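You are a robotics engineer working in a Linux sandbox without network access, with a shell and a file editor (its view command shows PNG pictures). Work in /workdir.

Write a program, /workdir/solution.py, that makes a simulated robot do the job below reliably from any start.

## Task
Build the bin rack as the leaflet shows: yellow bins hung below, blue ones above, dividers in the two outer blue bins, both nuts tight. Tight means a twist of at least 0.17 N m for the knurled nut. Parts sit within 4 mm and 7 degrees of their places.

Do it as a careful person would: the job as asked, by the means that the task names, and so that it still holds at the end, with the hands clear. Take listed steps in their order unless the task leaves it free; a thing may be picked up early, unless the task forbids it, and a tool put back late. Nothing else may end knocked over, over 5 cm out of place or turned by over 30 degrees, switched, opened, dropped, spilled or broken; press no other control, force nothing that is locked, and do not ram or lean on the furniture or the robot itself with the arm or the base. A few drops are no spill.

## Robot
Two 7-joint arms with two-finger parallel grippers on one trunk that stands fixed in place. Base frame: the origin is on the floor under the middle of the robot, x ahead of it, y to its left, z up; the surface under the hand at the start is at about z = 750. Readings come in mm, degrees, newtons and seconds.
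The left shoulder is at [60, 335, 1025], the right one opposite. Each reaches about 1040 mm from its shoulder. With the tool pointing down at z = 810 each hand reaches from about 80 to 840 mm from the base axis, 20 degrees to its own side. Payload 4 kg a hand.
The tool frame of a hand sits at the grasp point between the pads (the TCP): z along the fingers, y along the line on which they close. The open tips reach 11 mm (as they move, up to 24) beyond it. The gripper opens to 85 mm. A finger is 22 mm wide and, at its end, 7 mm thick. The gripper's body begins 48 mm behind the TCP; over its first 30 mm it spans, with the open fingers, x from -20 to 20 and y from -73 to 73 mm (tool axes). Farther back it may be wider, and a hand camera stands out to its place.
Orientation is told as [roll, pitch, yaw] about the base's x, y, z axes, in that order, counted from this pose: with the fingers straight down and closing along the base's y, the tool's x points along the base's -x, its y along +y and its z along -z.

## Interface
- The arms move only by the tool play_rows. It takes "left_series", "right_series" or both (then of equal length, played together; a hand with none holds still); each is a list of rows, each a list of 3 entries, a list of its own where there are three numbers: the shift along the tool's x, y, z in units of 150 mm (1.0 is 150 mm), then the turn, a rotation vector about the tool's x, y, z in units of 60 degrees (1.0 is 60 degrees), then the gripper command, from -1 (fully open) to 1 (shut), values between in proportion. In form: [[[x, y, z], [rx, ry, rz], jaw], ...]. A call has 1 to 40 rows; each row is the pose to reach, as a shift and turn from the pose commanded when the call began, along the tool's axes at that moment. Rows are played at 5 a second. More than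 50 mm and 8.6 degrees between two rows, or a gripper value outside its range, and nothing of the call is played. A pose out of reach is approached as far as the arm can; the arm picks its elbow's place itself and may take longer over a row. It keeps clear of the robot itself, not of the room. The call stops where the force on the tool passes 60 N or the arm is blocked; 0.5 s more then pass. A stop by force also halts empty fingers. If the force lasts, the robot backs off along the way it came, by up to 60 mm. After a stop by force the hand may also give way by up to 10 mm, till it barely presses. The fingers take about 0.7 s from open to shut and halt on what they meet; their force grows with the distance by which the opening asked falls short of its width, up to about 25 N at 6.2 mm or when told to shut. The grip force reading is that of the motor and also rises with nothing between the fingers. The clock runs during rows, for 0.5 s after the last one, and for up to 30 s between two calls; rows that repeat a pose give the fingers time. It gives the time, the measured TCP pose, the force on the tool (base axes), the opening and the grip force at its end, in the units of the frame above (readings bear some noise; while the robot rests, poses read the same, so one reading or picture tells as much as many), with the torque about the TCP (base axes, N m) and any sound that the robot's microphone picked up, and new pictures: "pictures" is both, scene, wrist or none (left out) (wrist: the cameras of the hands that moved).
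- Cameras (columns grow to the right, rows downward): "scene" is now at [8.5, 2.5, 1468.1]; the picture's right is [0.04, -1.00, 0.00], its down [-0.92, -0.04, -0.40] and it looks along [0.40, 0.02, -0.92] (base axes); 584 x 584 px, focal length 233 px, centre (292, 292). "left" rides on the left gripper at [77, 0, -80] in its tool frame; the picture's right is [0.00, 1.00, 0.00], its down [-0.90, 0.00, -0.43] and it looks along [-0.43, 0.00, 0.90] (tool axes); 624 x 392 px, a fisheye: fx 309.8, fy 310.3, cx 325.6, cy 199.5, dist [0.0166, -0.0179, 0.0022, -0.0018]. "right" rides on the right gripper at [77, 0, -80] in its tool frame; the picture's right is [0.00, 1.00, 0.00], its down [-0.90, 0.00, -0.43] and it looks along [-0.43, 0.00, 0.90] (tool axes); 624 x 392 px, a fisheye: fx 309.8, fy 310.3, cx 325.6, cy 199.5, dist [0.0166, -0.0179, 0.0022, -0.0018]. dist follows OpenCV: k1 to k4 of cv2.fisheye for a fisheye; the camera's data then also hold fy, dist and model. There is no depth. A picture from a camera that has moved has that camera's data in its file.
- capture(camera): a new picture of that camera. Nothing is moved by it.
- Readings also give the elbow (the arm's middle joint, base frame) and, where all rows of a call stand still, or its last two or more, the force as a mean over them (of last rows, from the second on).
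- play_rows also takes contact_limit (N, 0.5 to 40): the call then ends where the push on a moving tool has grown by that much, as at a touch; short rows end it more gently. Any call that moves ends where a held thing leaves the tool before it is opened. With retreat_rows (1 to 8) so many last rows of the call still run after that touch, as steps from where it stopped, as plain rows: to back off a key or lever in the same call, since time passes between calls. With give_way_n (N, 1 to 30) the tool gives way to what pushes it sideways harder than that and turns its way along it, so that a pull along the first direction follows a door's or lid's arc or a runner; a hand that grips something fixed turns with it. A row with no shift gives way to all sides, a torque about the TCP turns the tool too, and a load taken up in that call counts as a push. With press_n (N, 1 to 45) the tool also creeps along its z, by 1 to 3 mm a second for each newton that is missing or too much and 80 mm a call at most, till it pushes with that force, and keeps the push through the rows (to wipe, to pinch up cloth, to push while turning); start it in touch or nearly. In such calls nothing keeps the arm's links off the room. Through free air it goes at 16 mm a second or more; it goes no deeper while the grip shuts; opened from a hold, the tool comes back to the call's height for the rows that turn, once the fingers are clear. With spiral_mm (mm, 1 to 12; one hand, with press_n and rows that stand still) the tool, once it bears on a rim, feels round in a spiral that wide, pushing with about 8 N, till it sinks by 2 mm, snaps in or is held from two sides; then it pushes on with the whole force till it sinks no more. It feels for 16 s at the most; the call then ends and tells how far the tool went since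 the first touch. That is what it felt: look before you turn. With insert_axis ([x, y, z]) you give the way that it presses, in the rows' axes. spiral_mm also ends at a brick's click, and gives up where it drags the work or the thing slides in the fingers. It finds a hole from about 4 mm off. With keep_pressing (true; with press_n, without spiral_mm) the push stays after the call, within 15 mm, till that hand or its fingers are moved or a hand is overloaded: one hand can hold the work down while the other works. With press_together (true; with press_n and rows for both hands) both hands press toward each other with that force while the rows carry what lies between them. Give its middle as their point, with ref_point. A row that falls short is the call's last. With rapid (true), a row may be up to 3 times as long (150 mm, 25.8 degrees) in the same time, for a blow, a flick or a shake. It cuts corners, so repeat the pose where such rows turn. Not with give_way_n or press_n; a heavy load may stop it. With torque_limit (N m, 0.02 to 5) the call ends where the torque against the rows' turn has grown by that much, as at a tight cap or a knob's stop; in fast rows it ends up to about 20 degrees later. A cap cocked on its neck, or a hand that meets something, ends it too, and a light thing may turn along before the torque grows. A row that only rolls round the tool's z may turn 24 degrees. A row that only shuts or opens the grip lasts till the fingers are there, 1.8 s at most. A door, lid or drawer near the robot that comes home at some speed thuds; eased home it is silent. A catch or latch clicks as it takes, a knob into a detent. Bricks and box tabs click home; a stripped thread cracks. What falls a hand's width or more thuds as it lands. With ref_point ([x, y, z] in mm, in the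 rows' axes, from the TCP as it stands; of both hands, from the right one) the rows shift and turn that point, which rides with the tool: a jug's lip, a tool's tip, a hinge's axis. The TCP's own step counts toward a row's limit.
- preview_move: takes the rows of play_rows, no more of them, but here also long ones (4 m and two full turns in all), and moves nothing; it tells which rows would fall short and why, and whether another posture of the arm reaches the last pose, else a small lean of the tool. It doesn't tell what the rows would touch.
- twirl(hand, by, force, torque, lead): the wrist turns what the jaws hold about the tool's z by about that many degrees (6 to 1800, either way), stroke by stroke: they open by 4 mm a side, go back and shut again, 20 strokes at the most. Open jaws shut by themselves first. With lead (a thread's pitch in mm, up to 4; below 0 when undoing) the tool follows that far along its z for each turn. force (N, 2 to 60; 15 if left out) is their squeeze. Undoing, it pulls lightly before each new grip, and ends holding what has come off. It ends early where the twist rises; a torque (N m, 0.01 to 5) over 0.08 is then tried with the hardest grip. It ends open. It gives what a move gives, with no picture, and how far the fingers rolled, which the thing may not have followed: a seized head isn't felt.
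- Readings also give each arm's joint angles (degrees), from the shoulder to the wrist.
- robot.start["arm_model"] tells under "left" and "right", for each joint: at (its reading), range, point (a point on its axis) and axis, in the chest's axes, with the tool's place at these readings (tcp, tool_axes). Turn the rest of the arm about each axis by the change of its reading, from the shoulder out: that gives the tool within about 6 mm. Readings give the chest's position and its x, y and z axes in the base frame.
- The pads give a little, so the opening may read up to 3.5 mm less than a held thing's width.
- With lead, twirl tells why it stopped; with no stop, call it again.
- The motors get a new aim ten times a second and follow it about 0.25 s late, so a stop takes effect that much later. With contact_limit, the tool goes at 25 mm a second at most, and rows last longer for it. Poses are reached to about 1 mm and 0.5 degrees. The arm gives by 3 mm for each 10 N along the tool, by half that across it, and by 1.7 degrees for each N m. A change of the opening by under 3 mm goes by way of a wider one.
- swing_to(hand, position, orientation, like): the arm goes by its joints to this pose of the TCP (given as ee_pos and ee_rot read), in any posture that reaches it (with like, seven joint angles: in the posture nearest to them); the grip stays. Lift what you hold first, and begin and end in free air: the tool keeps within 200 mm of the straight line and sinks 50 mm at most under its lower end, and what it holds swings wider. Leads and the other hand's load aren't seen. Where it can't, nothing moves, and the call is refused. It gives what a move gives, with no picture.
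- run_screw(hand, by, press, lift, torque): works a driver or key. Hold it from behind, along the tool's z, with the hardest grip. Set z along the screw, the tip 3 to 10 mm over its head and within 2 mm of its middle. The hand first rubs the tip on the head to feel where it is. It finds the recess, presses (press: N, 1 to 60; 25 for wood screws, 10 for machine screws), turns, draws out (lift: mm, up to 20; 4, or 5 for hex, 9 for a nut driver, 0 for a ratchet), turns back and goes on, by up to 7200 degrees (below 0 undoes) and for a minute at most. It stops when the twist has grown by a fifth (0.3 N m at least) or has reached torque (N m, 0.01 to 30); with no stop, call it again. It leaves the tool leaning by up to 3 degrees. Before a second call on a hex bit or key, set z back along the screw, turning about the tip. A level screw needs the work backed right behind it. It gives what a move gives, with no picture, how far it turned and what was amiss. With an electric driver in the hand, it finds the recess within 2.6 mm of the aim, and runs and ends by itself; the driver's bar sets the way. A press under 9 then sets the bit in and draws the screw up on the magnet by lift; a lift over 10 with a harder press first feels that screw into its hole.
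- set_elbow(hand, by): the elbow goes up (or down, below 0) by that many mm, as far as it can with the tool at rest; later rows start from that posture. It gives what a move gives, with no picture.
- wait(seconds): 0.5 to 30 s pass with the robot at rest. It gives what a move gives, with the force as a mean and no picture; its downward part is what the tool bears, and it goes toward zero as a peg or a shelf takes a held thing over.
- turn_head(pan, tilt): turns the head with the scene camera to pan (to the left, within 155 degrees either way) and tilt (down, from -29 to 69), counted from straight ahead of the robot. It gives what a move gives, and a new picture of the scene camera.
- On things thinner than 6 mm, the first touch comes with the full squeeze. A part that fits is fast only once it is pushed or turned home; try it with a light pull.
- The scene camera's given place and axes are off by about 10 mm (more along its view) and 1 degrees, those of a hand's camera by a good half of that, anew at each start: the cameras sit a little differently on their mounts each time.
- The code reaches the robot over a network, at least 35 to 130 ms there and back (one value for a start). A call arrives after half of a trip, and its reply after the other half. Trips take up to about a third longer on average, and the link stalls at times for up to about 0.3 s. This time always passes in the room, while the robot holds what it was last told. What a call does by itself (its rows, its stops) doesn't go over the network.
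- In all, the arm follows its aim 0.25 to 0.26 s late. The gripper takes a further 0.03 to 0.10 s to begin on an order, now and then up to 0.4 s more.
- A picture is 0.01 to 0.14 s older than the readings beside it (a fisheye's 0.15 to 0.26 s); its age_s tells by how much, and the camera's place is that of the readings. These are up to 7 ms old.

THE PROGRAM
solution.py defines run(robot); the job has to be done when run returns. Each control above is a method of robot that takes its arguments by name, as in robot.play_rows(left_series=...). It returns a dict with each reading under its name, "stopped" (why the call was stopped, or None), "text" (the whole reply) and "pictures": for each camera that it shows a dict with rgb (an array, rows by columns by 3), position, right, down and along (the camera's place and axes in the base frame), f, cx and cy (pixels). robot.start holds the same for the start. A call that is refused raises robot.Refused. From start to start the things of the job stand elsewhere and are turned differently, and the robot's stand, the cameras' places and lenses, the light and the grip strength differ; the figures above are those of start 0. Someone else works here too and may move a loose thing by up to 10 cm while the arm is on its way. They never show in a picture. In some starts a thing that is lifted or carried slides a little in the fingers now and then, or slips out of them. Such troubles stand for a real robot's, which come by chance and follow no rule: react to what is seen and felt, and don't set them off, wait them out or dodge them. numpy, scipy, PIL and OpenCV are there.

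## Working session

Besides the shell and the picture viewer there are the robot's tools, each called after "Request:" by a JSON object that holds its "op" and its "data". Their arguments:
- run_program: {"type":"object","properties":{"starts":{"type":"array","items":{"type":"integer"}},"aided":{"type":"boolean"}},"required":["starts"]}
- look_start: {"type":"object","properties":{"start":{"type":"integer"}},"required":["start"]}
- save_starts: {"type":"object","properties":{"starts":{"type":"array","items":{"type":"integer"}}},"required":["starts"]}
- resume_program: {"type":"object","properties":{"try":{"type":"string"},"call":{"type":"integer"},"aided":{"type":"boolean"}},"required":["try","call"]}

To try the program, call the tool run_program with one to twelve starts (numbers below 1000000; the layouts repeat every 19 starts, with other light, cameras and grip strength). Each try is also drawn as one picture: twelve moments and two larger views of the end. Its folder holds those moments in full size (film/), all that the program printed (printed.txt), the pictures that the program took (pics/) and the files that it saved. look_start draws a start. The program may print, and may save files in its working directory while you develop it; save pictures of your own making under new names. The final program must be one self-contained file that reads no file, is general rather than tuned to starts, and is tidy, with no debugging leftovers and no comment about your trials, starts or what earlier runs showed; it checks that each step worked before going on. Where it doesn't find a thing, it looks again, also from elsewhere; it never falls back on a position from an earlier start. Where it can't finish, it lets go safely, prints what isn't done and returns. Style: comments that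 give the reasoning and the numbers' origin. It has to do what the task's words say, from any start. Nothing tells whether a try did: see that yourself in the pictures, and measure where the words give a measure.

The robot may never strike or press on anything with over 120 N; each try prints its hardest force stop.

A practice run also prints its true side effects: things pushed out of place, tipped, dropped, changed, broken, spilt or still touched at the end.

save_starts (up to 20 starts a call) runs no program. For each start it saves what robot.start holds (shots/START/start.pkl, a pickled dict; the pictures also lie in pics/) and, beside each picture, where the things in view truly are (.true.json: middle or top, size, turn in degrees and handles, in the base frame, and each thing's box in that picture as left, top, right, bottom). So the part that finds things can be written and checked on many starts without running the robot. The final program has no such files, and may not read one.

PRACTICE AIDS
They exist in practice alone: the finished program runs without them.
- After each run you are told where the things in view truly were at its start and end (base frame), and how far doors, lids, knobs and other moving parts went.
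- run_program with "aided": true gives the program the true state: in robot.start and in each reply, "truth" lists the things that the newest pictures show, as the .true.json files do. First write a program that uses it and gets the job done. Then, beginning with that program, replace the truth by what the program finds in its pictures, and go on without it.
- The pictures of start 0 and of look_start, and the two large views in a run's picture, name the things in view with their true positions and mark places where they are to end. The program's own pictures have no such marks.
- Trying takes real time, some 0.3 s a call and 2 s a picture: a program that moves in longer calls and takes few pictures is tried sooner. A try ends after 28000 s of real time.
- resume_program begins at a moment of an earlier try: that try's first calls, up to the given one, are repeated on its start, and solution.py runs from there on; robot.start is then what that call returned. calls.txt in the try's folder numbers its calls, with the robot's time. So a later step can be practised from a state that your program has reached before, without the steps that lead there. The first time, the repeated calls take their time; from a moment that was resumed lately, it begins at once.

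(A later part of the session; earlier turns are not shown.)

```bash
cd /workdir; mkdir -p tmp; cat > tmp/mont.py <<'E'
import pickle,numpy as np,cv2,json
ims=[]
for s in range(19):
    d=pickle.load(open(f'shots/{s}/start.pkl','rb'))
    im=d['pictures']['scene']['rgb'][50:350,50:550].copy()
    cv2.putText(im,str(s),(5,25),0,0.8,(255,0,0),2)
    ims.append(im)
    print(s,d['left_ee_pos'],d['right_ee_pos'],d['head pan, tilt'],d['pictures']['scene']['position'],d['pictures']['scene']['f'], d['pictures']['left']['f'],d['chest position'])
ims.append(ims[0]*0)
for k in range(2):
    sub=ims[k*12:(k+1)*12]
    while len(sub)<12: sub.append(ims[0]*0)
    M=np.vstack([np.hstack(sub[i*3:i*3+3]) for i in range(4)])
    cv2.imwrite(f'tmp/m{k}.png',M[:,:,::-1])
for s in range(19):
    t=json.load(open(f'shots/{s}/pics/000_scene.true.json'))['things']
    print('---',s)
    for o in sorted(t,key=lambda o:o['name']): print('  ',o['name'],o['centre'],o['size'],o['yaw'],o['tilt'],o['foot_top_z'])
E
python3 tmp/mont.py
```

```text
0 [507.6, 193.6, 1053.5] [411.2, -205.9, 1100.8] [2.2, 66.7] [   8.5    2.5 1468.1] 233.0 309.8 [0.1, -0.1, 1024.8]
1 [529.9, 120.9, 995.7] [467.9, -277.1, 1007.5] [-15.8, 55.2] [  21.4  -21.9 1482.7] 264.5 309.8 [0.0, -0.1, 1024.6]
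2 [435.2, 148.1, 1053.2] [476.2, -262.5, 1010.7] [1.9, 53.1] [  27.1    2.7 1485.8] 279.0 309.8 [0.0, 0.1, 1024.8]
3 [517.6, 164.5, 1038.0] [510.3, -187.3, 993.6] [2.0, 44.8] [  36.1    3.3 1498.5] 269.9 309.8 [0.1, -0.0, 1024.8]
4 [544.1, 311.3, 996.9] [435.3, -148.1, 1090.1] [1.5, 51.2] [  34.8    2.3 1481.7] 224.8 309.8 [0.2, -0.0, 1024.7]
5 [414.6, 198.4, 1082.4] [453.0, -78.9, 1086.5] [8.5, 51.5] [  28.    12.6 1488.1] 297.0 309.8 [0.0, 0.0, 1024.8]
6 [448.7, 100.5, 1070.2] [448.0, -307.8, 1068.0] [-9.1, 52.9] [  26.3  -13.2 1486.2] 250.3 309.8 [0.1, 0.2, 1024.7]
7 [503.5, 204.0, 1040.3] [423.1, -180.2, 1079.9] [-4.7, 50.0] [  30.5   -7.1 1490.4] 270.9 309.8 [0.1, 0.1, 1024.6]
8 [474.5, 265.2, 1058.1] [512.3, -181.3, 993.7] [-1.7, 52.5] [  27.8   -2.4 1486.6] 238.8 309.8 [0.1, 0.0, 1024.8]
9 [474.7, 264.6, 1020.6] [509.6, -188.5, 1020.7] [1.1, 52.4] [  27.9    1.6 1486.7] 295.4 309.8 [-0.0, 0.0, 1024.7]
10 [545.8, 308.7, 994.6] [501.9, -208.5, 1054.3] [-2.8, 53.7] [  26.3   -4.  1485. ] 220.8 309.8 [-0.0, -0.1, 1024.9]
11 [522.0, 150.8, 1025.7] [420.1, -187.6, 1092.5] [-10.4, 44.7] [  34.8  -16.7 1498.7] 253.9 309.8 [0.2, -0.0, 1024.9]
12 [502.7, 206.0, 1055.1] [519.8, -157.4, 1004.4] [-2.5, 48.3] [  32.5   -3.9 1492.9] 228.3 309.8 [0.0, -0.1, 1024.8]
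13 [499.6, 213.6, 1024.9] [479.2, -256.7, 1083.1] [3.4, 54.4] [  25.3    4.9 1483.9] 247.9 309.8 [0.1, 0.1, 1024.8]
14 [494.5, 225.5, 1000.6] [491.7, -232.0, 995.4] [2.4, 47.1] [  33.8    3.8 1494.9] 242.0 309.8 [0.2, 0.0, 1024.8]
15 [436.0, 146.2, 1091.4] [460.8, -288.5, 1077.5] [-1.3, 48.7] [  32.    -2.1 1492.3] 256.8 309.8 [0.1, -0.0, 1024.7]
16 [531.4, 113.1, 997.8] [456.2, -295.8, 1021.0] [-6.9, 57.1] [  21.5   -9.4 1480.2] 218.8 309.8 [0.1, 0.1, 1024.9]
17 [525.4, 139.2, 1029.8] [451.4, -302.6, 1026.2] [-1.4, 48.9] [  31.9   -2.1 1492. ] 237.5 309.8 [-0.0, -0.0, 1024.8]
18 [488.3, 238.5, 1020.0] [442.4, -125.4, 1093.8] [-0.4, 57.5] [ 2.1600e+01 -6.0000e-01  1.4796e+03] 264.9 309.8 [-0.0, 0.0, 1024.9]
--- 0
   bin divider [553.0, 214.0, 782.0] [47.0, 3.0, 48.0] -90.0 0 [758.0, 806.0]
   bin divider [598.0, 214.0, 782.0] [47.0, 3.0, 48.0] -90.0 0 [758.0, 806.0]
   bin rail [449.0, -329.0, 779.0] [322.0, 18.0, 42.0] 2.0 0 [758.0, 800.0]
   bin rail [451.0, -377.0, 779.0] [322.0, 18.0, 42.0] 2.0 0 [758.0, 800.0]
   header sign [452.0, -425.0, 784.0] [322.0, 18.0, 52.0] 2.0 0 [758.0, 810.0]
   rack foot [511.0, -21.0, 830.0] [330.0, 130.0, 160.0] -98.0 0 [750.0, 910.0]
   small bin [376.0, 461.0, 770.0] [54.0, 82.0, 40.0] 141.0 0 [750.0, 790.0]
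   small bin [458.0, 290.0, 778.0] [54.0, 82.0, 40.0] -90.0 0 [758.0, 798.0]
   small bin [458.0, 214.0, 778.0] [54.0, 82.0, 40.0] -90.0 0 [758.0, 798.0]
   small bin [570.0, 290.0, 778.0] [54.0, 82.0, 40.0] -90.0 0 [758.0, 798.0]
   small bin [346.0, 290.0, 778.0] [54.0, 82.0, 40.0] -90.0 0 [758.0, 798.0]
   small bin [346.0, 214.0, 778.0] [54.0, 82.0, 40.0] -90.0 0 [758.0, 798.0]
   small bin [458.0, 366.0, 778.0] [54.0, 82.0, 40.0] -90.0 0 [758.0, 798.0]
   small bin [570.0, 366.0, 778.0] [54.0, 82.0, 40.0] -90.0 0 [758.0, 798.0]
   spacer sleeve [329.0, -27.0, 768.0] [20.0, 19.0, 36.0] 36.0 0 [750.0, 786.0]
   spacer sleeve [330.0, -192.0, 768.0] [20.0, 19.0, 36.0] -146.0 0 [750.0, 786.0]
--- 1
   bin divider [617.0, 104.0, 782.0] [47.0, 3.0, 48.0] -91.0 0 [758.0, 806.0]
   bin divider [662.0, 103.0, 782.0] [47.0, 3.0, 48.0] -91.0 0 [758.0, 806.0]
   bin rail [511.0, -379.0, 779.0] [322.0, 18.0, 42.0] -2.0 0 [758.0, 800.0]
   bin rail [514.0, -586.0, 771.0] [322.0, 18.0, 42.0] -7.0 0 [750.0, 792.0]
   header sign [508.0, -475.0, 784.0] [322.0, 18.0, 52.0] -2.0 0 [758.0, 810.0]
   rack foot [492.0, -76.0, 830.0] [330.0, 130.0, 160.0] -13.0 0 [750.0, 910.0]
   small bin [412.0, 259.0, 778.0] [54.0, 82.0, 40.0] -91.0 0 [758.0, 798.0]
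   small bin [523.0, 181.0, 778.0] [54.0, 82.0, 40.0] -91.0 0 [758.0, 798.0]
   small bin [522.0, 105.0, 778.0] [54.0, 82.0, 40.0] -91.0 0 [758.0, 798.0]
   small bin [635.0, 180.0, 778.0] [54.0, 82.0, 40.0] -91.0 0 [758.0, 798.0]
   small bin [411.0, 183.0, 778.0] [54.0, 82.0, 40.0] -91.0 0 [758.0, 798.0]
   small bin [410.0, 107.0, 778.0] [54.0, 82.0, 40.0] -91.0 0 [758.0, 798.0]
   small bin [524.0, 257.0, 778.0] [54.0, 82.0, 40.0] -91.0 0 [758.0, 798.0]
   small bin [613.0, 265.0, 778.0] [54.0, 82.0, 40.0] -177.0 0 [758.0, 798.0]
   spacer sleeve [521.0, -333.0, 776.0] [20.0, 19.0, 36.0] 166.0 0 [758.0, 794.0]
   spacer sleeve [511.0, -208.0, 768.0] [20.0, 19.0, 36.0] 77.0 0 [750.0, 786.0]
--- 2
   bin divider [696.0, 205.0, 782.0] [47.0, 3.0, 48.0] -91.0 0 [758.0, 806.0]
   bin divider [741.0, 205.0, 782.0] [47.0, 3.0, 48.0] -91.0 0 [758.0, 806.0]
   bin rail [608.0, -295.0, 779.0] [322.0, 18.0, 42.0] 0.0 0 [758.0, 800.0]
   bin rail [608.0, -343.0, 779.0] [322.0, 18.0, 42.0] 0.0 0 [758.0, 800.0]
   header sign [676.0, -397.0, 784.0] [322.0, 18.0, 52.0] 180.0 0 [758.0, 810.0]
   rack foot [656.0, -17.0, 830.0] [330.0, 130.0, 160.0] 91.0 0 [750.0, 910.0]
   small bin [454.0, 399.0, 778.0] [54.0, 82.0, 40.0] -126.0 0 [758.0, 798.0]
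   small bin [602.0, 283.0, 778.0] [54.0, 82.0, 40.0] -91.0 0 [758.0, 798.0]
   small bin [601.0, 207.0, 778.0] [54.0, 82.0, 40.0] -91.0 0 [758.0, 798.0]
   small bin [714.0, 281.0, 778.0] [54.0, 82.0, 40.0] -91.0 0 [758.0, 798.0]
   small bin [491.0, 284.0, 778.0] [54.0, 82.0, 40.0] -91.0 0 [758.0, 798.0]
   small bin [503.0, 213.0, 778.0] [54.0, 82.0, 40.0] 84.0 0 [758.0, 798.0]
   small bin [604.0, 359.0, 778.0] [54.0, 82.0, 40.0] -91.0 0 [758.0, 798.0]
   small bin [716.0, 357.0, 778.0] [54.0, 82.0, 40.0] -91.0 0 [758.0, 798.0]
   spacer sleeve [465.0, -149.0, 768.0] [20.0, 19.0, 36.0] 11.0 0 [750.0, 786.0]
   spacer sleeve [602.0, -438.0, 768.0] [20.0, 19.0, 36.0] -112.0 0 [750.0, 786.0]
--- 3
   bin divider [710.0, 205.0, 782.0] [47.0, 3.0, 48.0] -92.0 0 [758.0, 806.0]
   bin divider [755.0, 203.0, 782.0] [47.0, 3.0, 48.0] -92.0 0 [758.0, 806.0]
   bin rail [608.0, -295.0, 779.0] [322.0, 18.0, 42.0] 0.0 0 [758.0, 800.0]
   bin rail [608.0, -343.0, 779.0] [322.0, 18.0, 42.0] 0.0 0 [758.0, 800.0]
   header sign [608.0, -391.0, 784.0] [322.0, 18.0, 52.0] 0.0 0 [758.0, 810.0]
   rack foot [567.0, -25.0, 830.0] [330.0, 130.0, 160.0] -127.0 0 [750.0, 910.0]
   small bin [475.0, 416.0, 776.0] [54.0, 82.0, 40.0] 41.0 9 [749.0, 803.0]
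   small bin [618.0, 284.0, 778.0] [54.0, 82.0, 40.0] -92.0 0 [758.0, 798.0]
   small bin [615.0, 208.0, 778.0] [54.0, 82.0, 40.0] -92.0 0 [758.0, 798.0]
   small bin [730.0, 280.0, 778.0] [54.0, 82.0, 40.0] -92.0 0 [758.0, 798.0]
   small bin [506.0, 287.0, 778.0] [54.0, 82.0, 40.0] -92.0 0 [758.0, 798.0]
   small bin [503.0, 211.0, 778.0] [54.0, 82.0, 40.0] -92.0 0 [758.0, 798.0]
   small bin [620.0, 360.0, 778.0] [54.0, 82.0, 40.0] -92.0 0 [758.0, 798.0]
   small bin [732.0, 356.0, 778.0] [54.0, 82.0, 40.0] -92.0 0 [758.0, 798.0]
   spacer sleeve [762.0, -119.0, 768.0] [20.0, 19.0, 36.0] 18.0 0 [750.0, 786.0]
   spacer sleeve [500.0, -223.0, 776.0] [20.0, 19.0, 36.0] 50.0 0 [758.0, 794.0]
--- 4
   bin divider [718.0, 266.0, 782.0] [47.0, 3.0, 48.0] -89.0 0 [758.0, 806.0]
   bin divider [763.0, 266.0, 782.0] [47.0, 3.0, 48.0] -89.0 0 [758.0, 806.0]
   bin rail [607.0, -294.0, 779.0] [322.0, 18.0, 42.0] 0.0 0 [758.0, 800.0]
   bin rail [606.0, -342.0, 779.0] [322.0, 18.0, 42.0] 0.0 0 [758.0, 800.0]
   header sign [610.0, -447.0, 780.0] [322.0, 18.0, 52.0] -25.0 2 [750.0, 811.0]
   rack foot [669.0, 32.0, 830.0] [330.0, 130.0, 160.0] -94.0 0 [750.0, 910.0]
   small bin [483.0, 467.0, 776.0] [54.0, 82.0, 40.0] 121.0 9 [749.0, 803.0]
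   small bin [623.0, 341.0, 778.0] [54.0, 82.0, 40.0] -89.0 0 [758.0, 798.0]
   small bin [623.0, 265.0, 778.0] [54.0, 82.0, 40.0] -89.0 0 [758.0, 798.0]
   small bin [735.0, 342.0, 778.0] [54.0, 82.0, 40.0] -89.0 0 [758.0, 798.0]
   small bin [511.0, 340.0, 778.0] [54.0, 82.0, 40.0] -89.0 0 [758.0, 798.0]
   small bin [511.0, 264.0, 778.0] [54.0, 82.0, 40.0] -89.0 0 [758.0, 798.0]
   small bin [622.0, 417.0, 778.0] [54.0, 82.0, 40.0] -89.0 0 [758.0, 798.0]
   small bin [734.0, 418.0, 778.0] [54.0, 82.0, 40.0] -89.0 0 [758.0, 798.0]
   spacer sleeve [494.0, -52.0, 768.0] [20.0, 19.0, 36.0] -132.0 0 [750.0, 786.0]
   spacer sleeve [486.0, 24.0, 768.0] [20.0, 19.0, 36.0] 90.0 0 [750.0, 786.0]
--- 5
   bin divider [603.0, 264.0, 782.0] [47.0, 3.0, 48.0] -90.0 0 [758.0, 806.0]
   bin divider [648.0, 264.0, 782.0] [47.0, 3.0, 48.0] -90.0 0 [758.0, 806.0]
   bin rail [580.0, -389.0, 771.0] [322.0, 18.0, 42.0] -177.0 0 [750.0, 792.0]
   bin rail [508.0, -293.0, 779.0] [322.0, 18.0, 42.0] 0.0 0 [758.0, 800.0]
   header sign [508.0, -341.0, 784.0] [322.0, 18.0, 52.0] 0.0 0 [758.0, 810.0]
   rack foot [489.0, 79.0, 830.0] [330.0, 130.0, 160.0] 178.0 0 [750.0, 910.0]
   small bin [346.0, 470.0, 776.0] [54.0, 82.0, 40.0] 82.0 11 [750.0, 801.0]
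   small bin [508.0, 340.0, 778.0] [54.0, 82.0, 40.0] -90.0 0 [758.0, 798.0]
   small bin [508.0, 264.0, 778.0] [54.0, 82.0, 40.0] -90.0 0 [758.0, 798.0]
   small bin [620.0, 340.0, 778.0] [54.0, 82.0, 40.0] -90.0 0 [758.0, 798.0]
   small bin [396.0, 340.0, 778.0] [54.0, 82.0, 40.0] -90.0 0 [758.0, 798.0]
   small bin [396.0, 264.0, 778.0] [54.0, 82.0, 40.0] -90.0 0 [758.0, 798.0]
   small bin [508.0, 416.0, 778.0] [54.0, 82.0, 40.0] -90.0 0 [758.0, 798.0]
   small bin [620.0, 416.0, 778.0] [54.0, 82.0, 40.0] -90.0 0 [758.0, 798.0]
   spacer sleeve [377.0, -169.0, 776.0] [20.0, 19.0, 36.0] 158.0 0 [758.0, 794.0]
   spacer sleeve [443.0, -258.0, 776.0] [20.0, 19.0, 36.0] 39.0 0 [758.0, 794.0]
--- 6
   bin divider [650.0, 118.0, 782.0] [47.0, 3.0, 48.0] -92.0 0 [758.0, 806.0]
   bin divider [695.0, 116.0, 782.0] [47.0, 3.0, 48.0] -92.0 0 [758.0, 806.0]
   bin rail [613.0, -566.0, 771.0] [322.0, 18.0, 42.0] 7.0 0 [750.0, 792.0]
   bin rail [626.0, -434.0, 779.0] [322.0, 18.0, 42.0] 4.0 0 [758.0, 800.0]
   header sign [558.0, -491.0, 784.0] [322.0, 18.0, 52.0] 0.0 0 [758.0, 810.0]
   rack foot [622.0, -115.0, 830.0] [330.0, 130.0, 160.0] -83.0 0 [750.0, 910.0]
   small bin [403.0, 313.0, 778.0] [54.0, 82.0, 40.0] 8.0 0 [758.0, 798.0]
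   small bin [558.0, 197.0, 778.0] [54.0, 82.0, 40.0] -92.0 0 [758.0, 798.0]
   small bin [555.0, 122.0, 778.0] [54.0, 82.0, 40.0] -92.0 0 [758.0, 798.0]
   small bin [669.0, 193.0, 778.0] [54.0, 82.0, 40.0] -92.0 0 [758.0, 798.0]
   small bin [446.0, 202.0, 778.0] [54.0, 82.0, 40.0] -92.0 0 [758.0, 798.0]
   small bin [443.0, 126.0, 778.0] [54.0, 82.0, 40.0] -92.0 0 [758.0, 798.0]
   small bin [560.0, 273.0, 778.0] [54.0, 82.0, 40.0] -92.0 0 [758.0, 798.0]
   small bin [672.0, 269.0, 778.0] [54.0, 82.0, 40.0] -92.0 0 [758.0, 798.0]
   spacer sleeve [506.0, -93.0, 768.0] [20.0, 19.0, 36.0] 176.0 0 [750.0, 786.0]
   spacer sleeve [432.0, -418.0, 776.0] [20.0, 19.0, 36.0] -108.0 0 [758.0, 794.0]
--- 7
   bin divider [653.0, 231.0, 782.0] [47.0, 3.0, 48.0] -86.0 0 [758.0, 806.0]
   bin divider [698.0, 233.0, 782.0] [47.0, 3.0, 48.0] -86.0 0 [758.0, 806.0]
   bin rail [558.0, -295.0, 779.0] [322.0, 18.0, 42.0] 0.0 0 [758.0, 800.0]
   bin rail [578.0, -497.0, 771.0] [322.0, 18.0, 42.0] 9.0 0 [750.0, 792.0]
   header sign [558.0, -391.0, 784.0] [322.0, 18.0, 52.0] 0.0 0 [758.0, 810.0]
   rack foot [555.0, -17.0, 830.0] [330.0, 130.0, 160.0] -172.0 0 [750.0, 910.0]
   small bin [441.0, 405.0, 778.0] [54.0, 82.0, 40.0] -12.0 0 [758.0, 798.0]
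   small bin [553.0, 300.0, 778.0] [54.0, 82.0, 40.0] -86.0 0 [758.0, 798.0]
   small bin [584.0, 150.0, 774.0] [54.0, 82.0, 40.0] 14.0 6 [749.0, 799.0]
   small bin [665.0, 307.0, 778.0] [54.0, 82.0, 40.0] -86.0 0 [758.0, 798.0]
   small bin [441.0, 293.0, 778.0] [54.0, 82.0, 40.0] -86.0 0 [758.0, 798.0]
   small bin [456.0, 202.0, 778.0] [54.0, 82.0, 40.0] -31.0 0 [758.0, 798.0]
   small bin [548.0, 376.0, 778.0] [54.0, 82.0, 40.0] -86.0 0 [758.0, 798.0]
   small bin [660.0, 383.0, 778.0] [54.0, 82.0, 40.0] -86.0 0 [758.0, 798.0]
   spacer sleeve [415.0, -246.0, 776.0] [20.0, 19.0, 36.0] -145.0 0 [758.0, 794.0]
   spacer sleeve [528.0, -178.0, 768.0] [20.0, 19.0, 36.0] -102.0 0 [750.0, 786.0]
--- 8
   bin divider [653.0, 264.0, 782.0] [47.0, 3.0, 48.0] -90.0 0 [758.0, 806.0]
   bin divider [698.0, 264.0, 782.0] [47.0, 3.0, 48.0] -90.0 0 [758.0, 806.0]
   bin rail [527.0, -265.0, 779.0] [322.0, 18.0, 42.0] -1.0 0 [758.0, 800.0]
   bin rail [562.0, -321.0, 779.0] [322.0, 18.0, 42.0] 1.0 0 [758.0, 800.0]
   header sign [545.0, -455.0, 780.0] [322.0, 18.0, 52.0] -139.0 2 [750.0, 811.0]
   rack foot [600.0, 30.0, 830.0] [330.0, 130.0, 160.0] -90.0 0 [750.0, 910.0]
   small bin [510.0, 506.0, 770.0] [54.0, 82.0, 40.0] -69.0 0 [750.0, 790.0]
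   small bin [558.0, 340.0, 778.0] [54.0, 82.0, 40.0] -90.0 0 [758.0, 798.0]
   small bin [558.0, 264.0, 778.0] [54.0, 82.0, 40.0] -90.0 0 [758.0, 798.0]
   small bin [670.0, 340.0, 778.0] [54.0, 82.0, 40.0] -90.0 0 [758.0, 798.0]
   small bin [446.0, 340.0, 778.0] [54.0, 82.0, 40.0] -90.0 0 [758.0, 798.0]
   small bin [446.0, 264.0, 778.0] [54.0, 82.0, 40.0] -90.0 0 [758.0, 798.0]
   small bin [558.0, 416.0, 778.0] [54.0, 82.0, 40.0] -90.0 0 [758.0, 798.0]
   small bin [670.0, 416.0, 778.0] [54.0, 82.0, 40.0] -90.0 0 [758.0, 798.0]
   spacer sleeve [698.0, 30.0, 768.0] [20.0, 19.0, 36.0] 72.0 0 [750.0, 786.0]
   spacer sleeve [406.0, -23.0, 768.0] [20.0, 19.0, 36.0] 127.0 0 [750.0, 786.0]
--- 9
   bin divider [555.0, 276.0, 782.0] [47.0, 3.0, 48.0] -91.0 0 [758.0, 806.0]
   bin divider [600.0, 275.0, 782.0] [47.0, 3.0, 48.0] -91.0 0 [758.0, 806.0]
   bin rail [594.0, -252.0, 779.0] [322.0, 18.0, 42.0] -177.0 0 [758.0, 800.0]
   bin rail [458.0, -293.0, 779.0] [322.0, 18.0, 42.0] 0.0 0 [758.0, 800.0]
   header sign [423.0, -384.0, 780.0] [322.0, 18.0, 52.0] 14.0 2 [750.0, 811.0]
   rack foot [511.0, 39.0, 830.0] [330.0, 130.0, 160.0] -87.0 0 [750.0, 910.0]
   small bin [351.0, 431.0, 778.0] [54.0, 82.0, 40.0] -91.0 0 [758.0, 798.0]
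   small bin [461.0, 353.0, 778.0] [54.0, 82.0, 40.0] -91.0 0 [758.0, 798.0]
   small bin [460.0, 277.0, 778.0] [54.0, 82.0, 40.0] -91.0 0 [758.0, 798.0]
   small bin [573.0, 351.0, 778.0] [54.0, 82.0, 40.0] -91.0 0 [758.0, 798.0]
   small bin [350.0, 355.0, 778.0] [54.0, 82.0, 40.0] -91.0 0 [758.0, 798.0]
   small bin [348.0, 279.0, 778.0] [54.0, 82.0, 40.0] -91.0 0 [758.0, 798.0]
   small bin [463.0, 429.0, 778.0] [54.0, 82.0, 40.0] -91.0 0 [758.0, 798.0]
   small bin [575.0, 427.0, 778.0] [54.0, 82.0, 40.0] -91.0 0 [758.0, 798.0]
   spacer sleeve [326.0, -219.0, 776.0] [20.0, 19.0, 36.0] 116.0 0 [758.0, 794.0]
   spacer sleeve [363.0, -22.0, 768.0] [20.0, 19.0, 36.0] -134.0 0 [750.0, 786.0]
--- 10
   bin divider [694.0, 265.0, 782.0] [47.0, 3.0, 48.0] -89.0 0 [758.0, 806.0]
   bin divider [739.0, 265.0, 782.0] [47.0, 3.0, 48.0] -89.0 0 [758.0, 806.0]
   bin rail [607.0, -248.0, 779.0] [322.0, 18.0, 42.0] 1.0 0 [758.0, 800.0]
   bin rail [609.0, -296.0, 779.0] [322.0, 18.0, 42.0] 1.0 0 [758.0, 800.0]
   header sign [561.0, -405.0, 780.0] [322.0, 18.0, 52.0] -156.0 2 [750.0, 811.0]
   rack foot [659.0, 31.0, 830.0] [330.0, 130.0, 160.0] -93.0 0 [750.0, 910.0]
   small bin [476.0, 433.0, 778.0] [54.0, 82.0, 40.0] -5.0 0 [758.0, 798.0]
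   small bin [598.0, 339.0, 778.0] [54.0, 82.0, 40.0] -89.0 0 [758.0, 798.0]
   small bin [599.0, 263.0, 778.0] [54.0, 82.0, 40.0] -89.0 0 [758.0, 798.0]
   small bin [710.0, 341.0, 778.0] [54.0, 82.0, 40.0] -89.0 0 [758.0, 798.0]
   small bin [486.0, 337.0, 778.0] [54.0, 82.0, 40.0] -89.0 0 [758.0, 798.0]
   small bin [487.0, 261.0, 778.0] [54.0, 82.0, 40.0] -89.0 0 [758.0, 798.0]
   small bin [596.0, 415.0, 778.0] [54.0, 82.0, 40.0] -89.0 0 [758.0, 798.0]
   small bin [708.0, 417.0, 778.0] [54.0, 82.0, 40.0] -89.0 0 [758.0, 798.0]
   spacer sleeve [524.0, 61.0, 768.0] [20.0, 19.0, 36.0] -101.0 0 [750.0, 786.0]
   spacer sleeve [761.0, -113.0, 768.0] [20.0, 19.0, 36.0] 169.0 0 [750.0, 786.0]
--- 11
   bin divider [745.0, 121.0, 782.0] [47.0, 3.0, 48.0] -88.0 0 [758.0, 806.0]
   bin divider [790.0, 123.0, 782.0] [47.0, 3.0, 48.0] -88.0 0 [758.0, 806.0]
   bin rail [658.0, -345.0, 779.0] [322.0, 18.0, 42.0] 0.0 0 [758.0, 800.0]
   bin rail [738.0, -426.0, 779.0] [322.0, 18.0, 42.0] -3.0 0 [758.0, 800.0]
   header sign [642.0, -557.0, 776.0] [322.0, 18.0, 52.0] 16.0 0 [750.0, 802.0]
   rack foot [632.0, -54.0, 830.0] [330.0, 130.0, 160.0] 14.0 0 [750.0, 910.0]
   small bin [524.0, 284.0, 778.0] [54.0, 82.0, 40.0] 110.0 0 [758.0, 798.0]
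   small bin [646.0, 193.0, 778.0] [54.0, 82.0, 40.0] -88.0 0 [758.0, 798.0]
   small bin [650.0, 117.0, 778.0] [54.0, 82.0, 40.0] -88.0 0 [758.0, 798.0]
   small bin [758.0, 198.0, 778.0] [54.0, 82.0, 40.0] -88.0 0 [758.0, 798.0]
   small bin [534.0, 189.0, 778.0] [54.0, 82.0, 40.0] -88.0 0 [758.0, 798.0]
   small bin [538.0, 113.0, 778.0] [54.0, 82.0, 40.0] -88.0 0 [758.0, 798.0]
   small bin [667.0, 288.0, 778.0] [54.0, 82.0, 40.0] -176.0 0 [758.0, 798.0]
   small bin [755.0, 274.0, 778.0] [54.0, 82.0, 40.0] -88.0 0 [758.0, 798.0]
   spacer sleeve [554.0, -391.0, 776.0] [20.0, 19.0, 36.0] 1.0 0 [758.0, 794.0]
   spacer sleeve [707.0, -477.0, 768.0] [20.0, 19.0, 36.0] -173.0 0 [750.0, 786.0]
--- 12
   bin divider [720.0, 273.0, 782.0] [47.0, 3.0, 48.0] -87.0 0 [758.0, 806.0]
   bin divider [765.0, 275.0, 782.0] [47.0, 3.0, 48.0] -87.0 0 [758.0, 806.0]
   bin rail [605.0, -265.0, 779.0] [322.0, 18.0, 42.0] -4.0 0 [758.0, 800.0]
   bin rail [602.0, -312.0, 779.0] [322.0, 18.0, 42.0] -4.0 0 [758.0, 800.0]
   header sign [591.0, -445.0, 780.0] [322.0, 18.0, 52.0] 31.0 2 [750.0, 811.0]
   rack foot [592.0, 23.0, 830.0] [330.0, 130.0, 160.0] 141.0 0 [750.0, 910.0]
   small bin [523.0, 434.0, 778.0] [54.0, 82.0, 40.0] 178.0 0 [758.0, 798.0]
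   small bin [621.0, 344.0, 778.0] [54.0, 82.0, 40.0] -87.0 0 [758.0, 798.0]
   small bin [632.0, 246.0, 778.0] [54.0, 82.0, 40.0] 60.0 0 [758.0, 798.0]
   small bin [733.0, 350.0, 778.0] [54.0, 82.0, 40.0] -87.0 0 [758.0, 798.0]
   small bin [509.0, 338.0, 778.0] [54.0, 82.0, 40.0] -87.0 0 [758.0, 798.0]
   small bin [513.0, 262.0, 778.0] [54.0, 82.0, 40.0] -87.0 0 [758.0, 798.0]
   small bin [617.0, 420.0, 778.0] [54.0, 82.0, 40.0] -87.0 0 [758.0, 798.0]
   small bin [729.0, 426.0, 778.0] [54.0, 82.0, 40.0] -87.0 0 [758.0, 798.0]
   spacer sleeve [558.0, -192.0, 776.0] [20.0, 19.0, 36.0] -171.0 0 [758.0, 794.0]
   spacer sleeve [596.0, -202.0, 776.0] [20.0, 19.0, 36.0] 139.0 0 [758.0, 794.0]
--- 13
   bin divider [663.0, 232.0, 782.0] [47.0, 3.0, 48.0] -87.0 0 [758.0, 806.0]
   bin divider [708.0, 234.0, 782.0] [47.0, 3.0, 48.0] -87.0 0 [758.0, 806.0]
   bin rail [540.0, -327.0, 779.0] [322.0, 18.0, 42.0] 0.0 0 [758.0, 800.0]
   bin rail [539.0, -375.0, 779.0] [322.0, 18.0, 42.0] 0.0 0 [758.0, 800.0]
   header sign [539.0, -423.0, 784.0] [322.0, 18.0, 52.0] 0.0 0 [758.0, 810.0]
   rack foot [617.0, -14.0, 830.0] [330.0, 130.0, 160.0] -86.0 0 [750.0, 910.0]
   small bin [413.0, 417.0, 777.0] [54.0, 82.0, 40.0] 35.0 10 [749.0, 805.0]
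   small bin [564.0, 303.0, 778.0] [54.0, 82.0, 40.0] -87.0 0 [758.0, 798.0]
   small bin [568.0, 227.0, 778.0] [54.0, 82.0, 40.0] -87.0 0 [758.0, 798.0]
   small bin [676.0, 309.0, 778.0] [54.0, 82.0, 40.0] -87.0 0 [758.0, 798.0]
   small bin [452.0, 297.0, 778.0] [54.0, 82.0, 40.0] -87.0 0 [758.0, 798.0]
   small bin [456.0, 221.0, 778.0] [54.0, 82.0, 40.0] -87.0 0 [758.0, 798.0]
   small bin [560.0, 379.0, 778.0] [54.0, 82.0, 40.0] -87.0 0 [758.0, 798.0]
   small bin [672.0, 385.0, 778.0] [54.0, 82.0, 40.0] -87.0 0 [758.0, 798.0]
   spacer sleeve [509.0, -18.0, 768.0] [20.0, 19.0, 36.0] -136.0 0 [750.0, 786.0]
   spacer sleeve [385.0, -259.0, 776.0] [20.0, 19.0, 36.0] -60.0 0 [758.0, 794.0]
--- 14
   bin divider [612.0, 261.0, 782.0] [47.0, 3.0, 48.0] -91.0 0 [758.0, 806.0]
   bin divider [657.0, 260.0, 782.0] [47.0, 3.0, 48.0] -91.0 0 [758.0, 806.0]
   bin rail [417.0, -81.0, 776.0] [322.0, 18.0, 42.0] -88.0 2 [750.0, 803.0]
   bin rail [549.0, -452.0, 771.0] [322.0, 18.0, 42.0] 19.0 0 [750.0, 792.0]
   header sign [508.0, -341.0, 784.0] [322.0, 18.0, 52.0] 0.0 0 [758.0, 810.0]
   rack foot [542.0, 24.0, 830.0] [330.0, 130.0, 160.0] -85.0 0 [750.0, 910.0]
   small bin [423.0, 508.0, 770.0] [54.0, 82.0, 40.0] 88.0 0 [750.0, 790.0]
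   small bin [518.0, 338.0, 778.0] [54.0, 82.0, 40.0] -91.0 0 [758.0, 798.0]
   small bin [517.0, 262.0, 778.0] [54.0, 82.0, 40.0] -91.0 0 [758.0, 798.0]
   small bin [630.0, 337.0, 778.0] [54.0, 82.0, 40.0] -91.0 0 [758.0, 798.0]
   small bin [359.0, 344.0, 778.0] [54.0, 82.0, 40.0] 93.0 0 [758.0, 798.0]
   small bin [405.0, 264.0, 778.0] [54.0, 82.0, 40.0] -91.0 0 [758.0, 798.0]
   small bin [519.0, 414.0, 778.0] [54.0, 82.0, 40.0] -91.0 0 [758.0, 798.0]
   small bin [631.0, 413.0, 778.0] [54.0, 82.0, 40.0] -91.0 0 [758.0, 798.0]
   spacer sleeve [422.0, 113.0, 768.0] [20.0, 19.0, 36.0] 109.0 0 [750.0, 786.0]
   spacer sleeve [365.0, 80.0, 768.0] [20.0, 19.0, 36.0] -121.0 0 [750.0, 786.0]
--- 15
   bin divider [664.0, 155.0, 782.0] [47.0, 3.0, 48.0] -92.0 0 [758.0, 806.0]
   bin divider [709.0, 154.0, 782.0] [47.0, 3.0, 48.0] -92.0 0 [758.0, 806.0]
   bin rail [558.0, -345.0, 779.0] [322.0, 18.0, 42.0] 0.0 0 [758.0, 800.0]
   bin rail [558.0, -393.0, 779.0] [322.0, 18.0, 42.0] 0.0 0 [758.0, 800.0]
   header sign [558.0, -441.0, 784.0] [322.0, 18.0, 52.0] 0.0 0 [758.0, 810.0]
   rack foot [528.0, -76.0, 830.0] [330.0, 130.0, 160.0] -93.0 0 [750.0, 910.0]
   small bin [415.0, 347.0, 778.0] [54.0, 82.0, 40.0] 112.0 0 [758.0, 798.0]
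   small bin [572.0, 235.0, 778.0] [54.0, 82.0, 40.0] -92.0 0 [758.0, 798.0]
   small bin [569.0, 159.0, 778.0] [54.0, 82.0, 40.0] -92.0 0 [758.0, 798.0]
   small bin [684.0, 231.0, 778.0] [54.0, 82.0, 40.0] -92.0 0 [758.0, 798.0]
   small bin [460.0, 240.0, 778.0] [54.0, 82.0, 40.0] -92.0 0 [758.0, 798.0]
   small bin [457.0, 164.0, 778.0] [54.0, 82.0, 40.0] -92.0 0 [758.0, 798.0]
   small bin [575.0, 311.0, 778.0] [54.0, 82.0, 40.0] -92.0 0 [758.0, 798.0]
   small bin [687.0, 307.0, 778.0] [54.0, 82.0, 40.0] -92.0 0 [758.0, 798.0]
   spacer sleeve [618.0, -503.0, 768.0] [20.0, 19.0, 36.0] -174.0 0 [750.0, 786.0]
   spacer sleeve [384.0, -8.0, 768.0] [20.0, 19.0, 36.0] 168.0 0 [750.0, 786.0]
--- 16
   bin divider [615.0, 147.0, 782.0] [47.0, 3.0, 48.0] -92.0 0 [758.0, 806.0]
   bin divider [660.0, 145.0, 782.0] [47.0, 3.0, 48.0] -92.0 0 [758.0, 806.0]
   bin rail [511.0, -353.0, 779.0] [322.0, 18.0, 42.0] 0.0 0 [758.0, 800.0]
   bin rail [511.0, -401.0, 779.0] [322.0, 18.0, 42.0] 0.0 0 [758.0, 800.0]
   header sign [462.0, -511.0, 781.0] [322.0, 18.0, 52.0] 150.0 2 [750.0, 811.0]
   rack foot [532.0, -76.0, 830.0] [330.0, 130.0, 160.0] -89.0 0 [750.0, 910.0]
   small bin [368.0, 406.0, 770.0] [54.0, 82.0, 40.0] 40.0 0 [750.0, 790.0]
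   small bin [523.0, 226.0, 778.0] [54.0, 82.0, 40.0] -92.0 0 [758.0, 798.0]
   small bin [520.0, 150.0, 778.0] [54.0, 82.0, 40.0] -92.0 0 [758.0, 798.0]
   small bin [635.0, 222.0, 778.0] [54.0, 82.0, 40.0] -92.0 0 [758.0, 798.0]
   small bin [411.0, 229.0, 778.0] [54.0, 82.0, 40.0] -92.0 0 [758.0, 798.0]
   small bin [408.0, 153.0, 778.0] [54.0, 82.0, 40.0] -92.0 0 [758.0, 798.0]
   small bin [525.0, 301.0, 778.0] [54.0, 82.0, 40.0] -92.0 0 [758.0, 798.0]
   small bin [637.0, 298.0, 778.0] [54.0, 82.0, 40.0] -92.0 0 [758.0, 798.0]
   spacer sleeve [662.0, -315.0, 776.0] [20.0, 19.0, 36.0] -144.0 0 [758.0, 794.0]
   spacer sleeve [433.0, -135.0, 768.0] [20.0, 19.0, 36.0] 11.0 0 [750.0, 786.0]
--- 17
   bin divider [637.0, 184.0, 782.0] [47.0, 3.0, 48.0] -89.0 0 [758.0, 806.0]
   bin divider [682.0, 185.0, 782.0] [47.0, 3.0, 48.0] -89.0 0 [758.0, 806.0]
   bin rail [558.0, -345.0, 779.0] [322.0, 18.0, 42.0] 0.0 0 [758.0, 800.0]
   bin rail [558.0, -393.0, 779.0] [322.0, 18.0, 42.0] 0.0 0 [758.0, 800.0]
   header sign [558.0, -441.0, 784.0] [322.0, 18.0, 52.0] 0.0 0 [758.0, 810.0]
   rack foot [558.0, -11.0, 830.0] [330.0, 130.0, 160.0] 3.0 0 [750.0, 910.0]
   small bin [437.0, 391.0, 775.0] [54.0, 82.0, 40.0] 97.0 10 [750.0, 800.0]
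   small bin [541.0, 259.0, 778.0] [54.0, 82.0, 40.0] -89.0 0 [758.0, 798.0]
   small bin [542.0, 183.0, 778.0] [54.0, 82.0, 40.0] -89.0 0 [758.0, 798.0]
   small bin [653.0, 260.0, 778.0] [54.0, 82.0, 40.0] -89.0 0 [758.0, 798.0]
   small bin [429.0, 258.0, 778.0] [54.0, 82.0, 40.0] -89.0 0 [758.0, 798.0]
   small bin [430.0, 182.0, 778.0] [54.0, 82.0, 40.0] -89.0 0 [758.0, 798.0]
   small bin [540.0, 335.0, 778.0] [54.0, 82.0, 40.0] -89.0 0 [758.0, 798.0]
   small bin [652.0, 336.0, 778.0] [54.0, 82.0, 40.0] -89.0 0 [758.0, 798.0]
   spacer sleeve [502.0, -207.0, 768.0] [20.0, 19.0, 36.0] 140.0 0 [750.0, 786.0]
   spacer sleeve [639.0, -230.0, 768.0] [20.0, 19.0, 36.0] 56.0 0 [750.0, 786.0]
--- 18
   bin divider [637.0, 206.0, 782.0] [47.0, 3.0, 48.0] -90.0 0 [758.0, 806.0]
   bin divider [682.0, 206.0, 782.0] [47.0, 3.0, 48.0] -90.0 0 [758.0, 806.0]
   bin rail [603.0, -304.0, 779.0] [322.0, 18.0, 42.0] 6.0 0 [758.0, 800.0]
   bin rail [544.0, -351.0, 779.0] [322.0, 18.0, 42.0] 1.0 0 [758.0, 800.0]
   header sign [606.0, -440.0, 760.0] [322.0, 18.0, 52.0] -172.0 103 [742.0, 777.0]
   rack foot [577.0, 70.0, 830.0] [330.0, 130.0, 160.0] 0.0 0 [750.0, 910.0]
   small bin [426.0, 447.0, 770.0] [54.0, 82.0, 40.0] -94.0 0 [750.0, 790.0]
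   small bin [541.0, 281.0, 778.0] [54.0, 82.0, 40.0] -90.0 0 [758.0, 798.0]
   small bin [542.0, 205.0, 778.0] [54.0, 82.0, 40.0] -90.0 0 [758.0, 798.0]
   small bin [653.0, 282.0, 778.0] [54.0, 82.0, 40.0] -90.0 0 [758.0, 798.0]
   small bin [429.0, 280.0, 778.0] [54.0, 82.0, 40.0] -90.0 0 [758.0, 798.0]
   small bin [430.0, 204.0, 778.0] [54.0, 82.0, 40.0] -90.0 0 [758.0, 798.0]
   small bin [541.0, 357.0, 778.0] [54.0, 82.0, 40.0] -90.0 0 [758.0, 798.0]
   small bin [653.0, 358.0, 778.0] [54.0, 82.0, 40.0] -90.0 0 [758.0, 798.0]
   spacer sleeve [415.0, -387.0, 776.0] [20.0, 19.0, 36.0] 70.0 0 [758.0, 794.0]
   spacer sleeve [652.0, -118.0, 768.0] [20.0, 19.0, 36.0] 143.0 0 [750.0, 786.0]
```

View /workdir/tmp/m0.png

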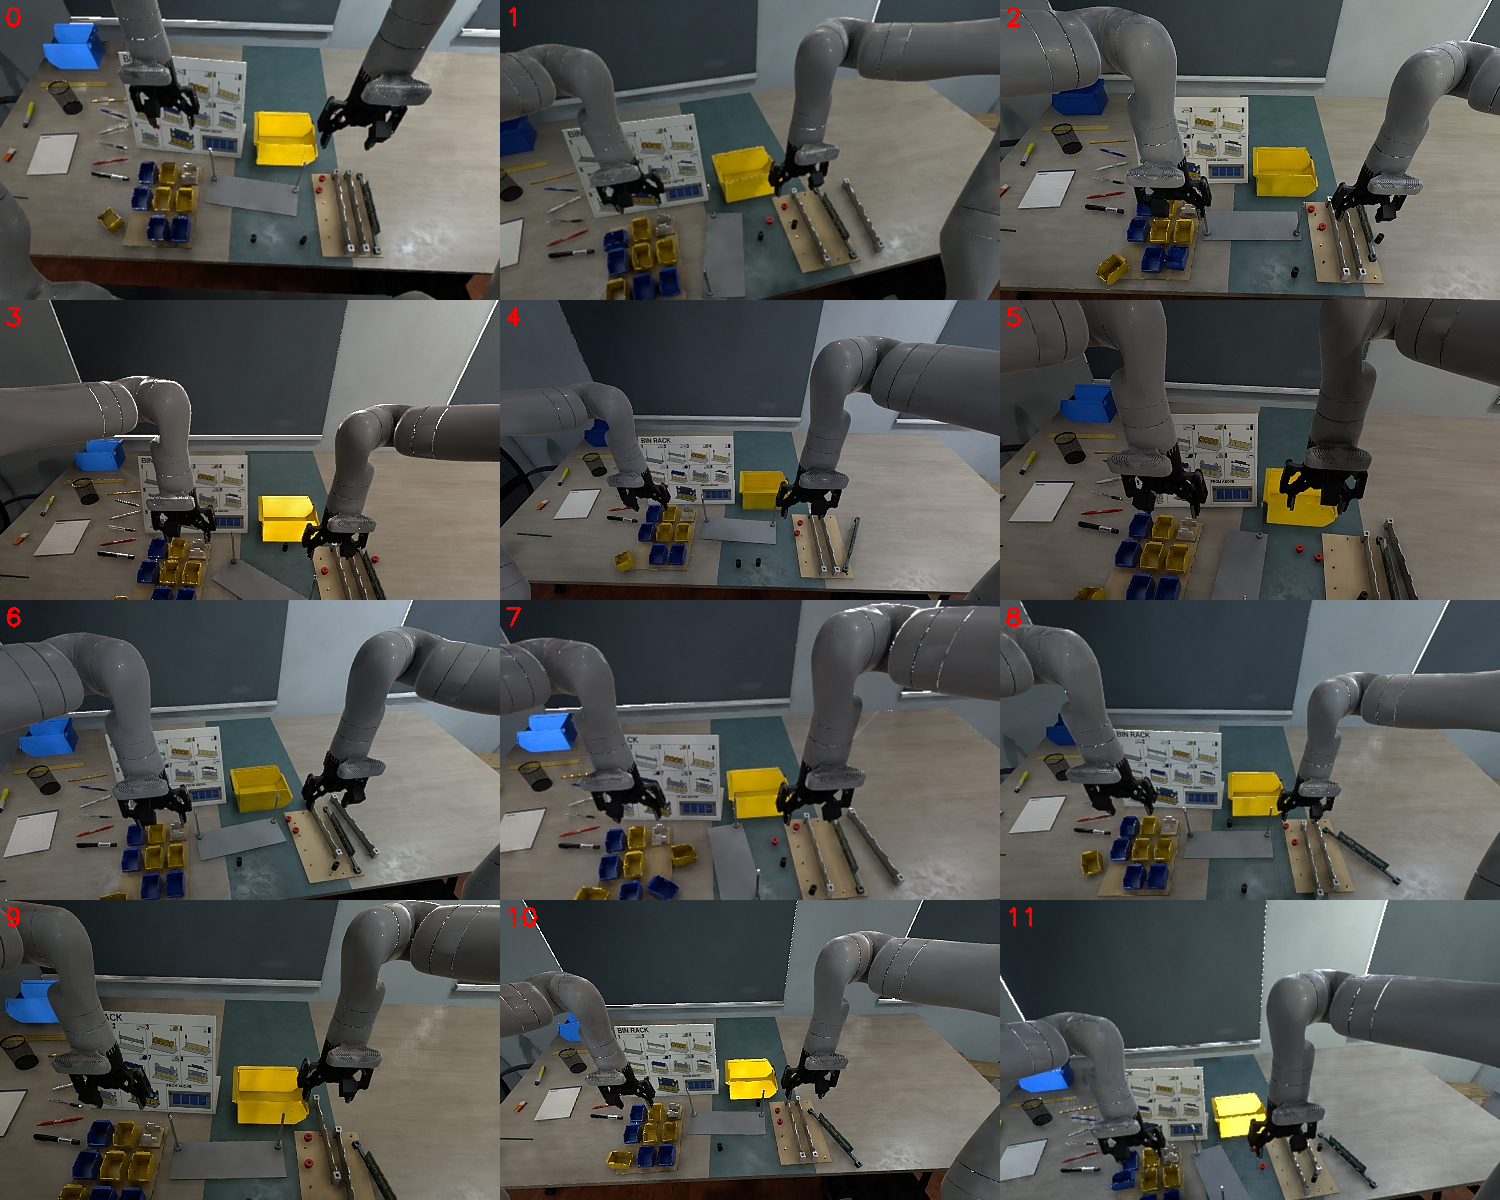

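View /workdir/tmp/m1.png

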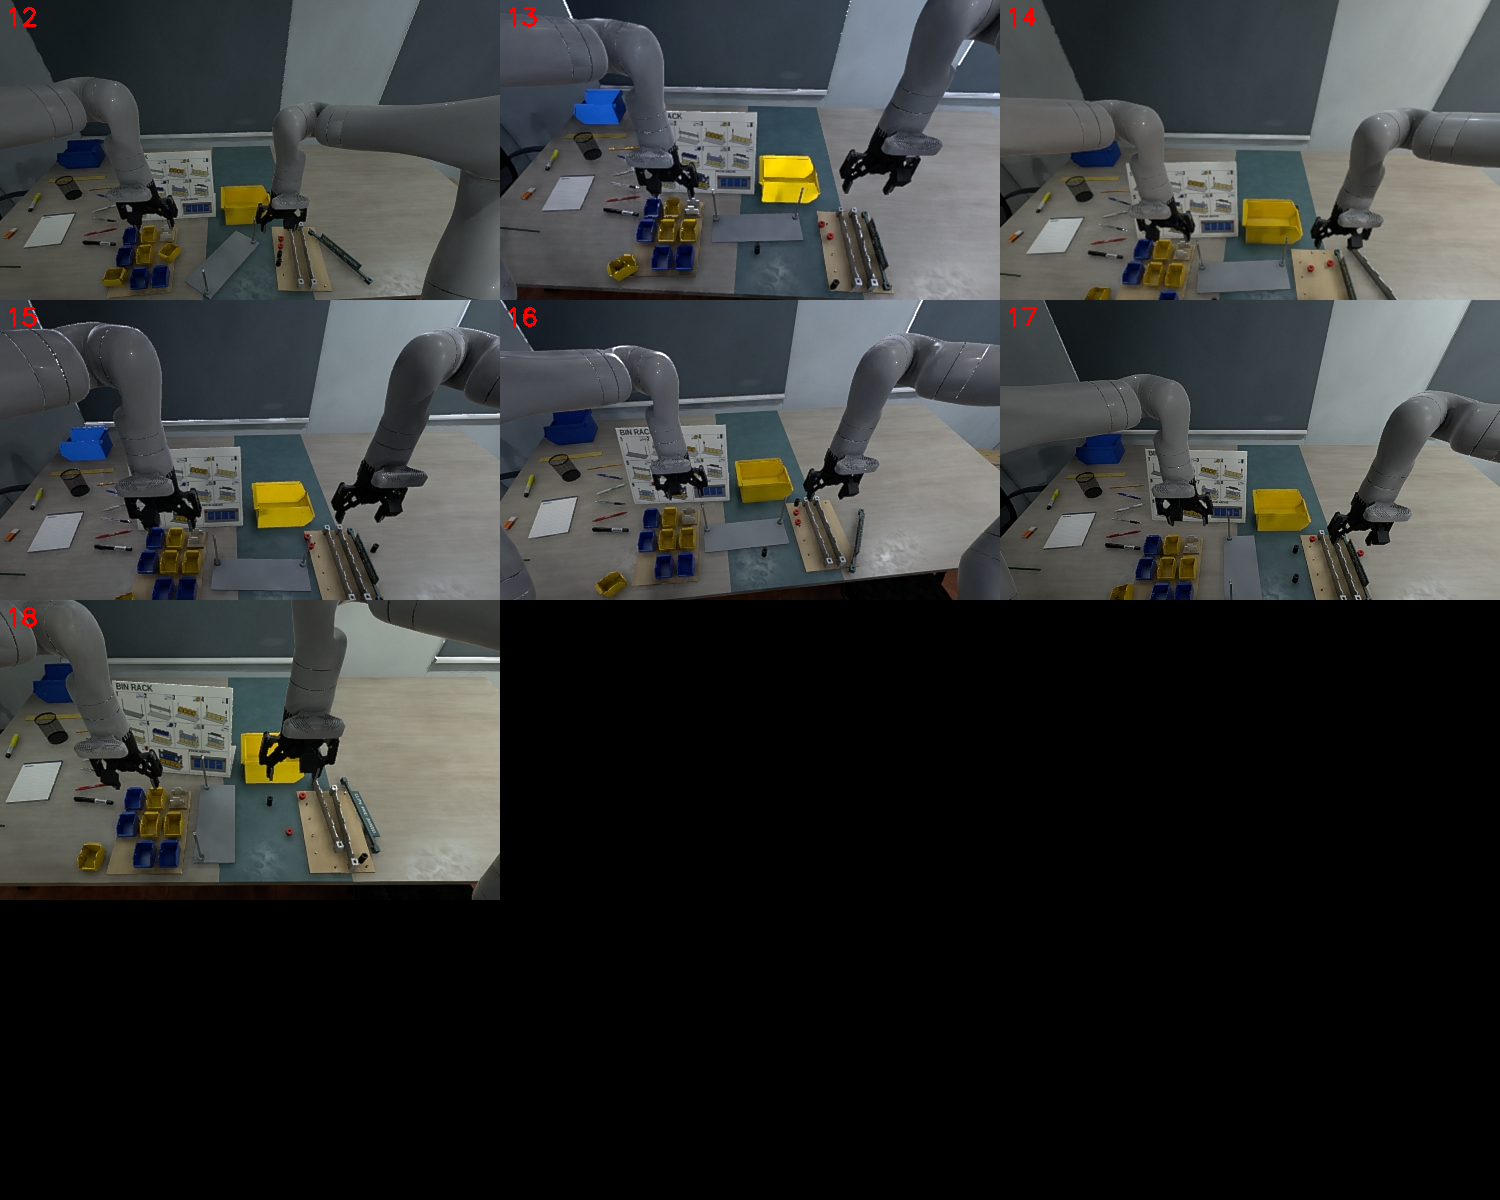

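```bash
cd /workdir; mkdir -p dev; cat > dev/base0.py <<'E'
import numpy as np, cv2, pickle
from scipy.spatial.transform import Rotation as Rot
R0=np.diag([-1.,1,-1])
def rpy(r,p,y): return Rot.from_euler('xyz',[r,p,y],degrees=True).as_matrix()@R0
class Bot:
    def __init__(s,robot):
        s.r=robot; s.last=robot.start; s.jaw={'left':-1,'right':-1}
        s.cmd={h:s.pose(h) for h in s.jaw}
    def pose(s,h): return np.array(s.last[h+'_ee_pos'],float), rpy(*s.last[h+'_ee_rot'])
    def go(s,h,p,R,jaw=None,step=40,astep=8,hold=0,**kw):
        p=np.array(p,float)
        if jaw is not None: s.jaw[h]=jaw
        while True:
            p0,Rc=s.cmd[h]
            d=Rc.T@(p-p0); rv=Rot.from_matrix(Rc.T@R).as_rotvec(degrees=True)
            n=int(max(1,np.ceil(np.linalg.norm(d)/step),np.ceil(np.linalg.norm(rv)/astep)))
            m=min(n,40-hold)
            rows=[[list(d*(i+1)/n/150),list(rv*(i+1)/n/60),s.jaw[h]] for i in range(m)]
            rows+=[rows[-1]]*hold
            s.last=s.r.play_rows(**{h+'_series':rows},**kw)
            if s.last['stopped']:
                print('STOPPED',s.last['stopped']); s.cmd[h]=s.pose(h); return s.last
            s.cmd[h]=(p0+Rc@d*m/n,Rc@Rot.from_rotvec(rv*m/n,degrees=True).as_matrix())
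            if m==n: return s.last
    def cam_to(s,h,target,along,dist,yaw):
        pass
    def snap(s,c):
        r=s.r.capture(camera=c); return r['pictures'][c]
E
cat dev/base0.py > solution.py; cat >> solution.py <<'E'
def run(robot):
    b=Bot(robot)
    print(robot.start.get('truth'))
    r=b.go('left',[560,200,1050],rpy(0,-20,0))
    print(r['text'])
    r=robot.capture(camera='left'); print(r.keys()); print(r['text'])
    for y in (300,220,140,60):
        r=b.go('left',[720,y,980],rpy(0,-15,0)); print(r['left_ee_pos'],r['left_ee_rot'])
        b.snap('left')
    r=b.go('left',[500,400,1050],rpy(0,0,0))
    r=b.go('right',[500,-500,1050],rpy(0,0,0))
    r=robot.turn_head(pan=5,tilt=45); print(r['text'])
E
```

```text
(no output)
```

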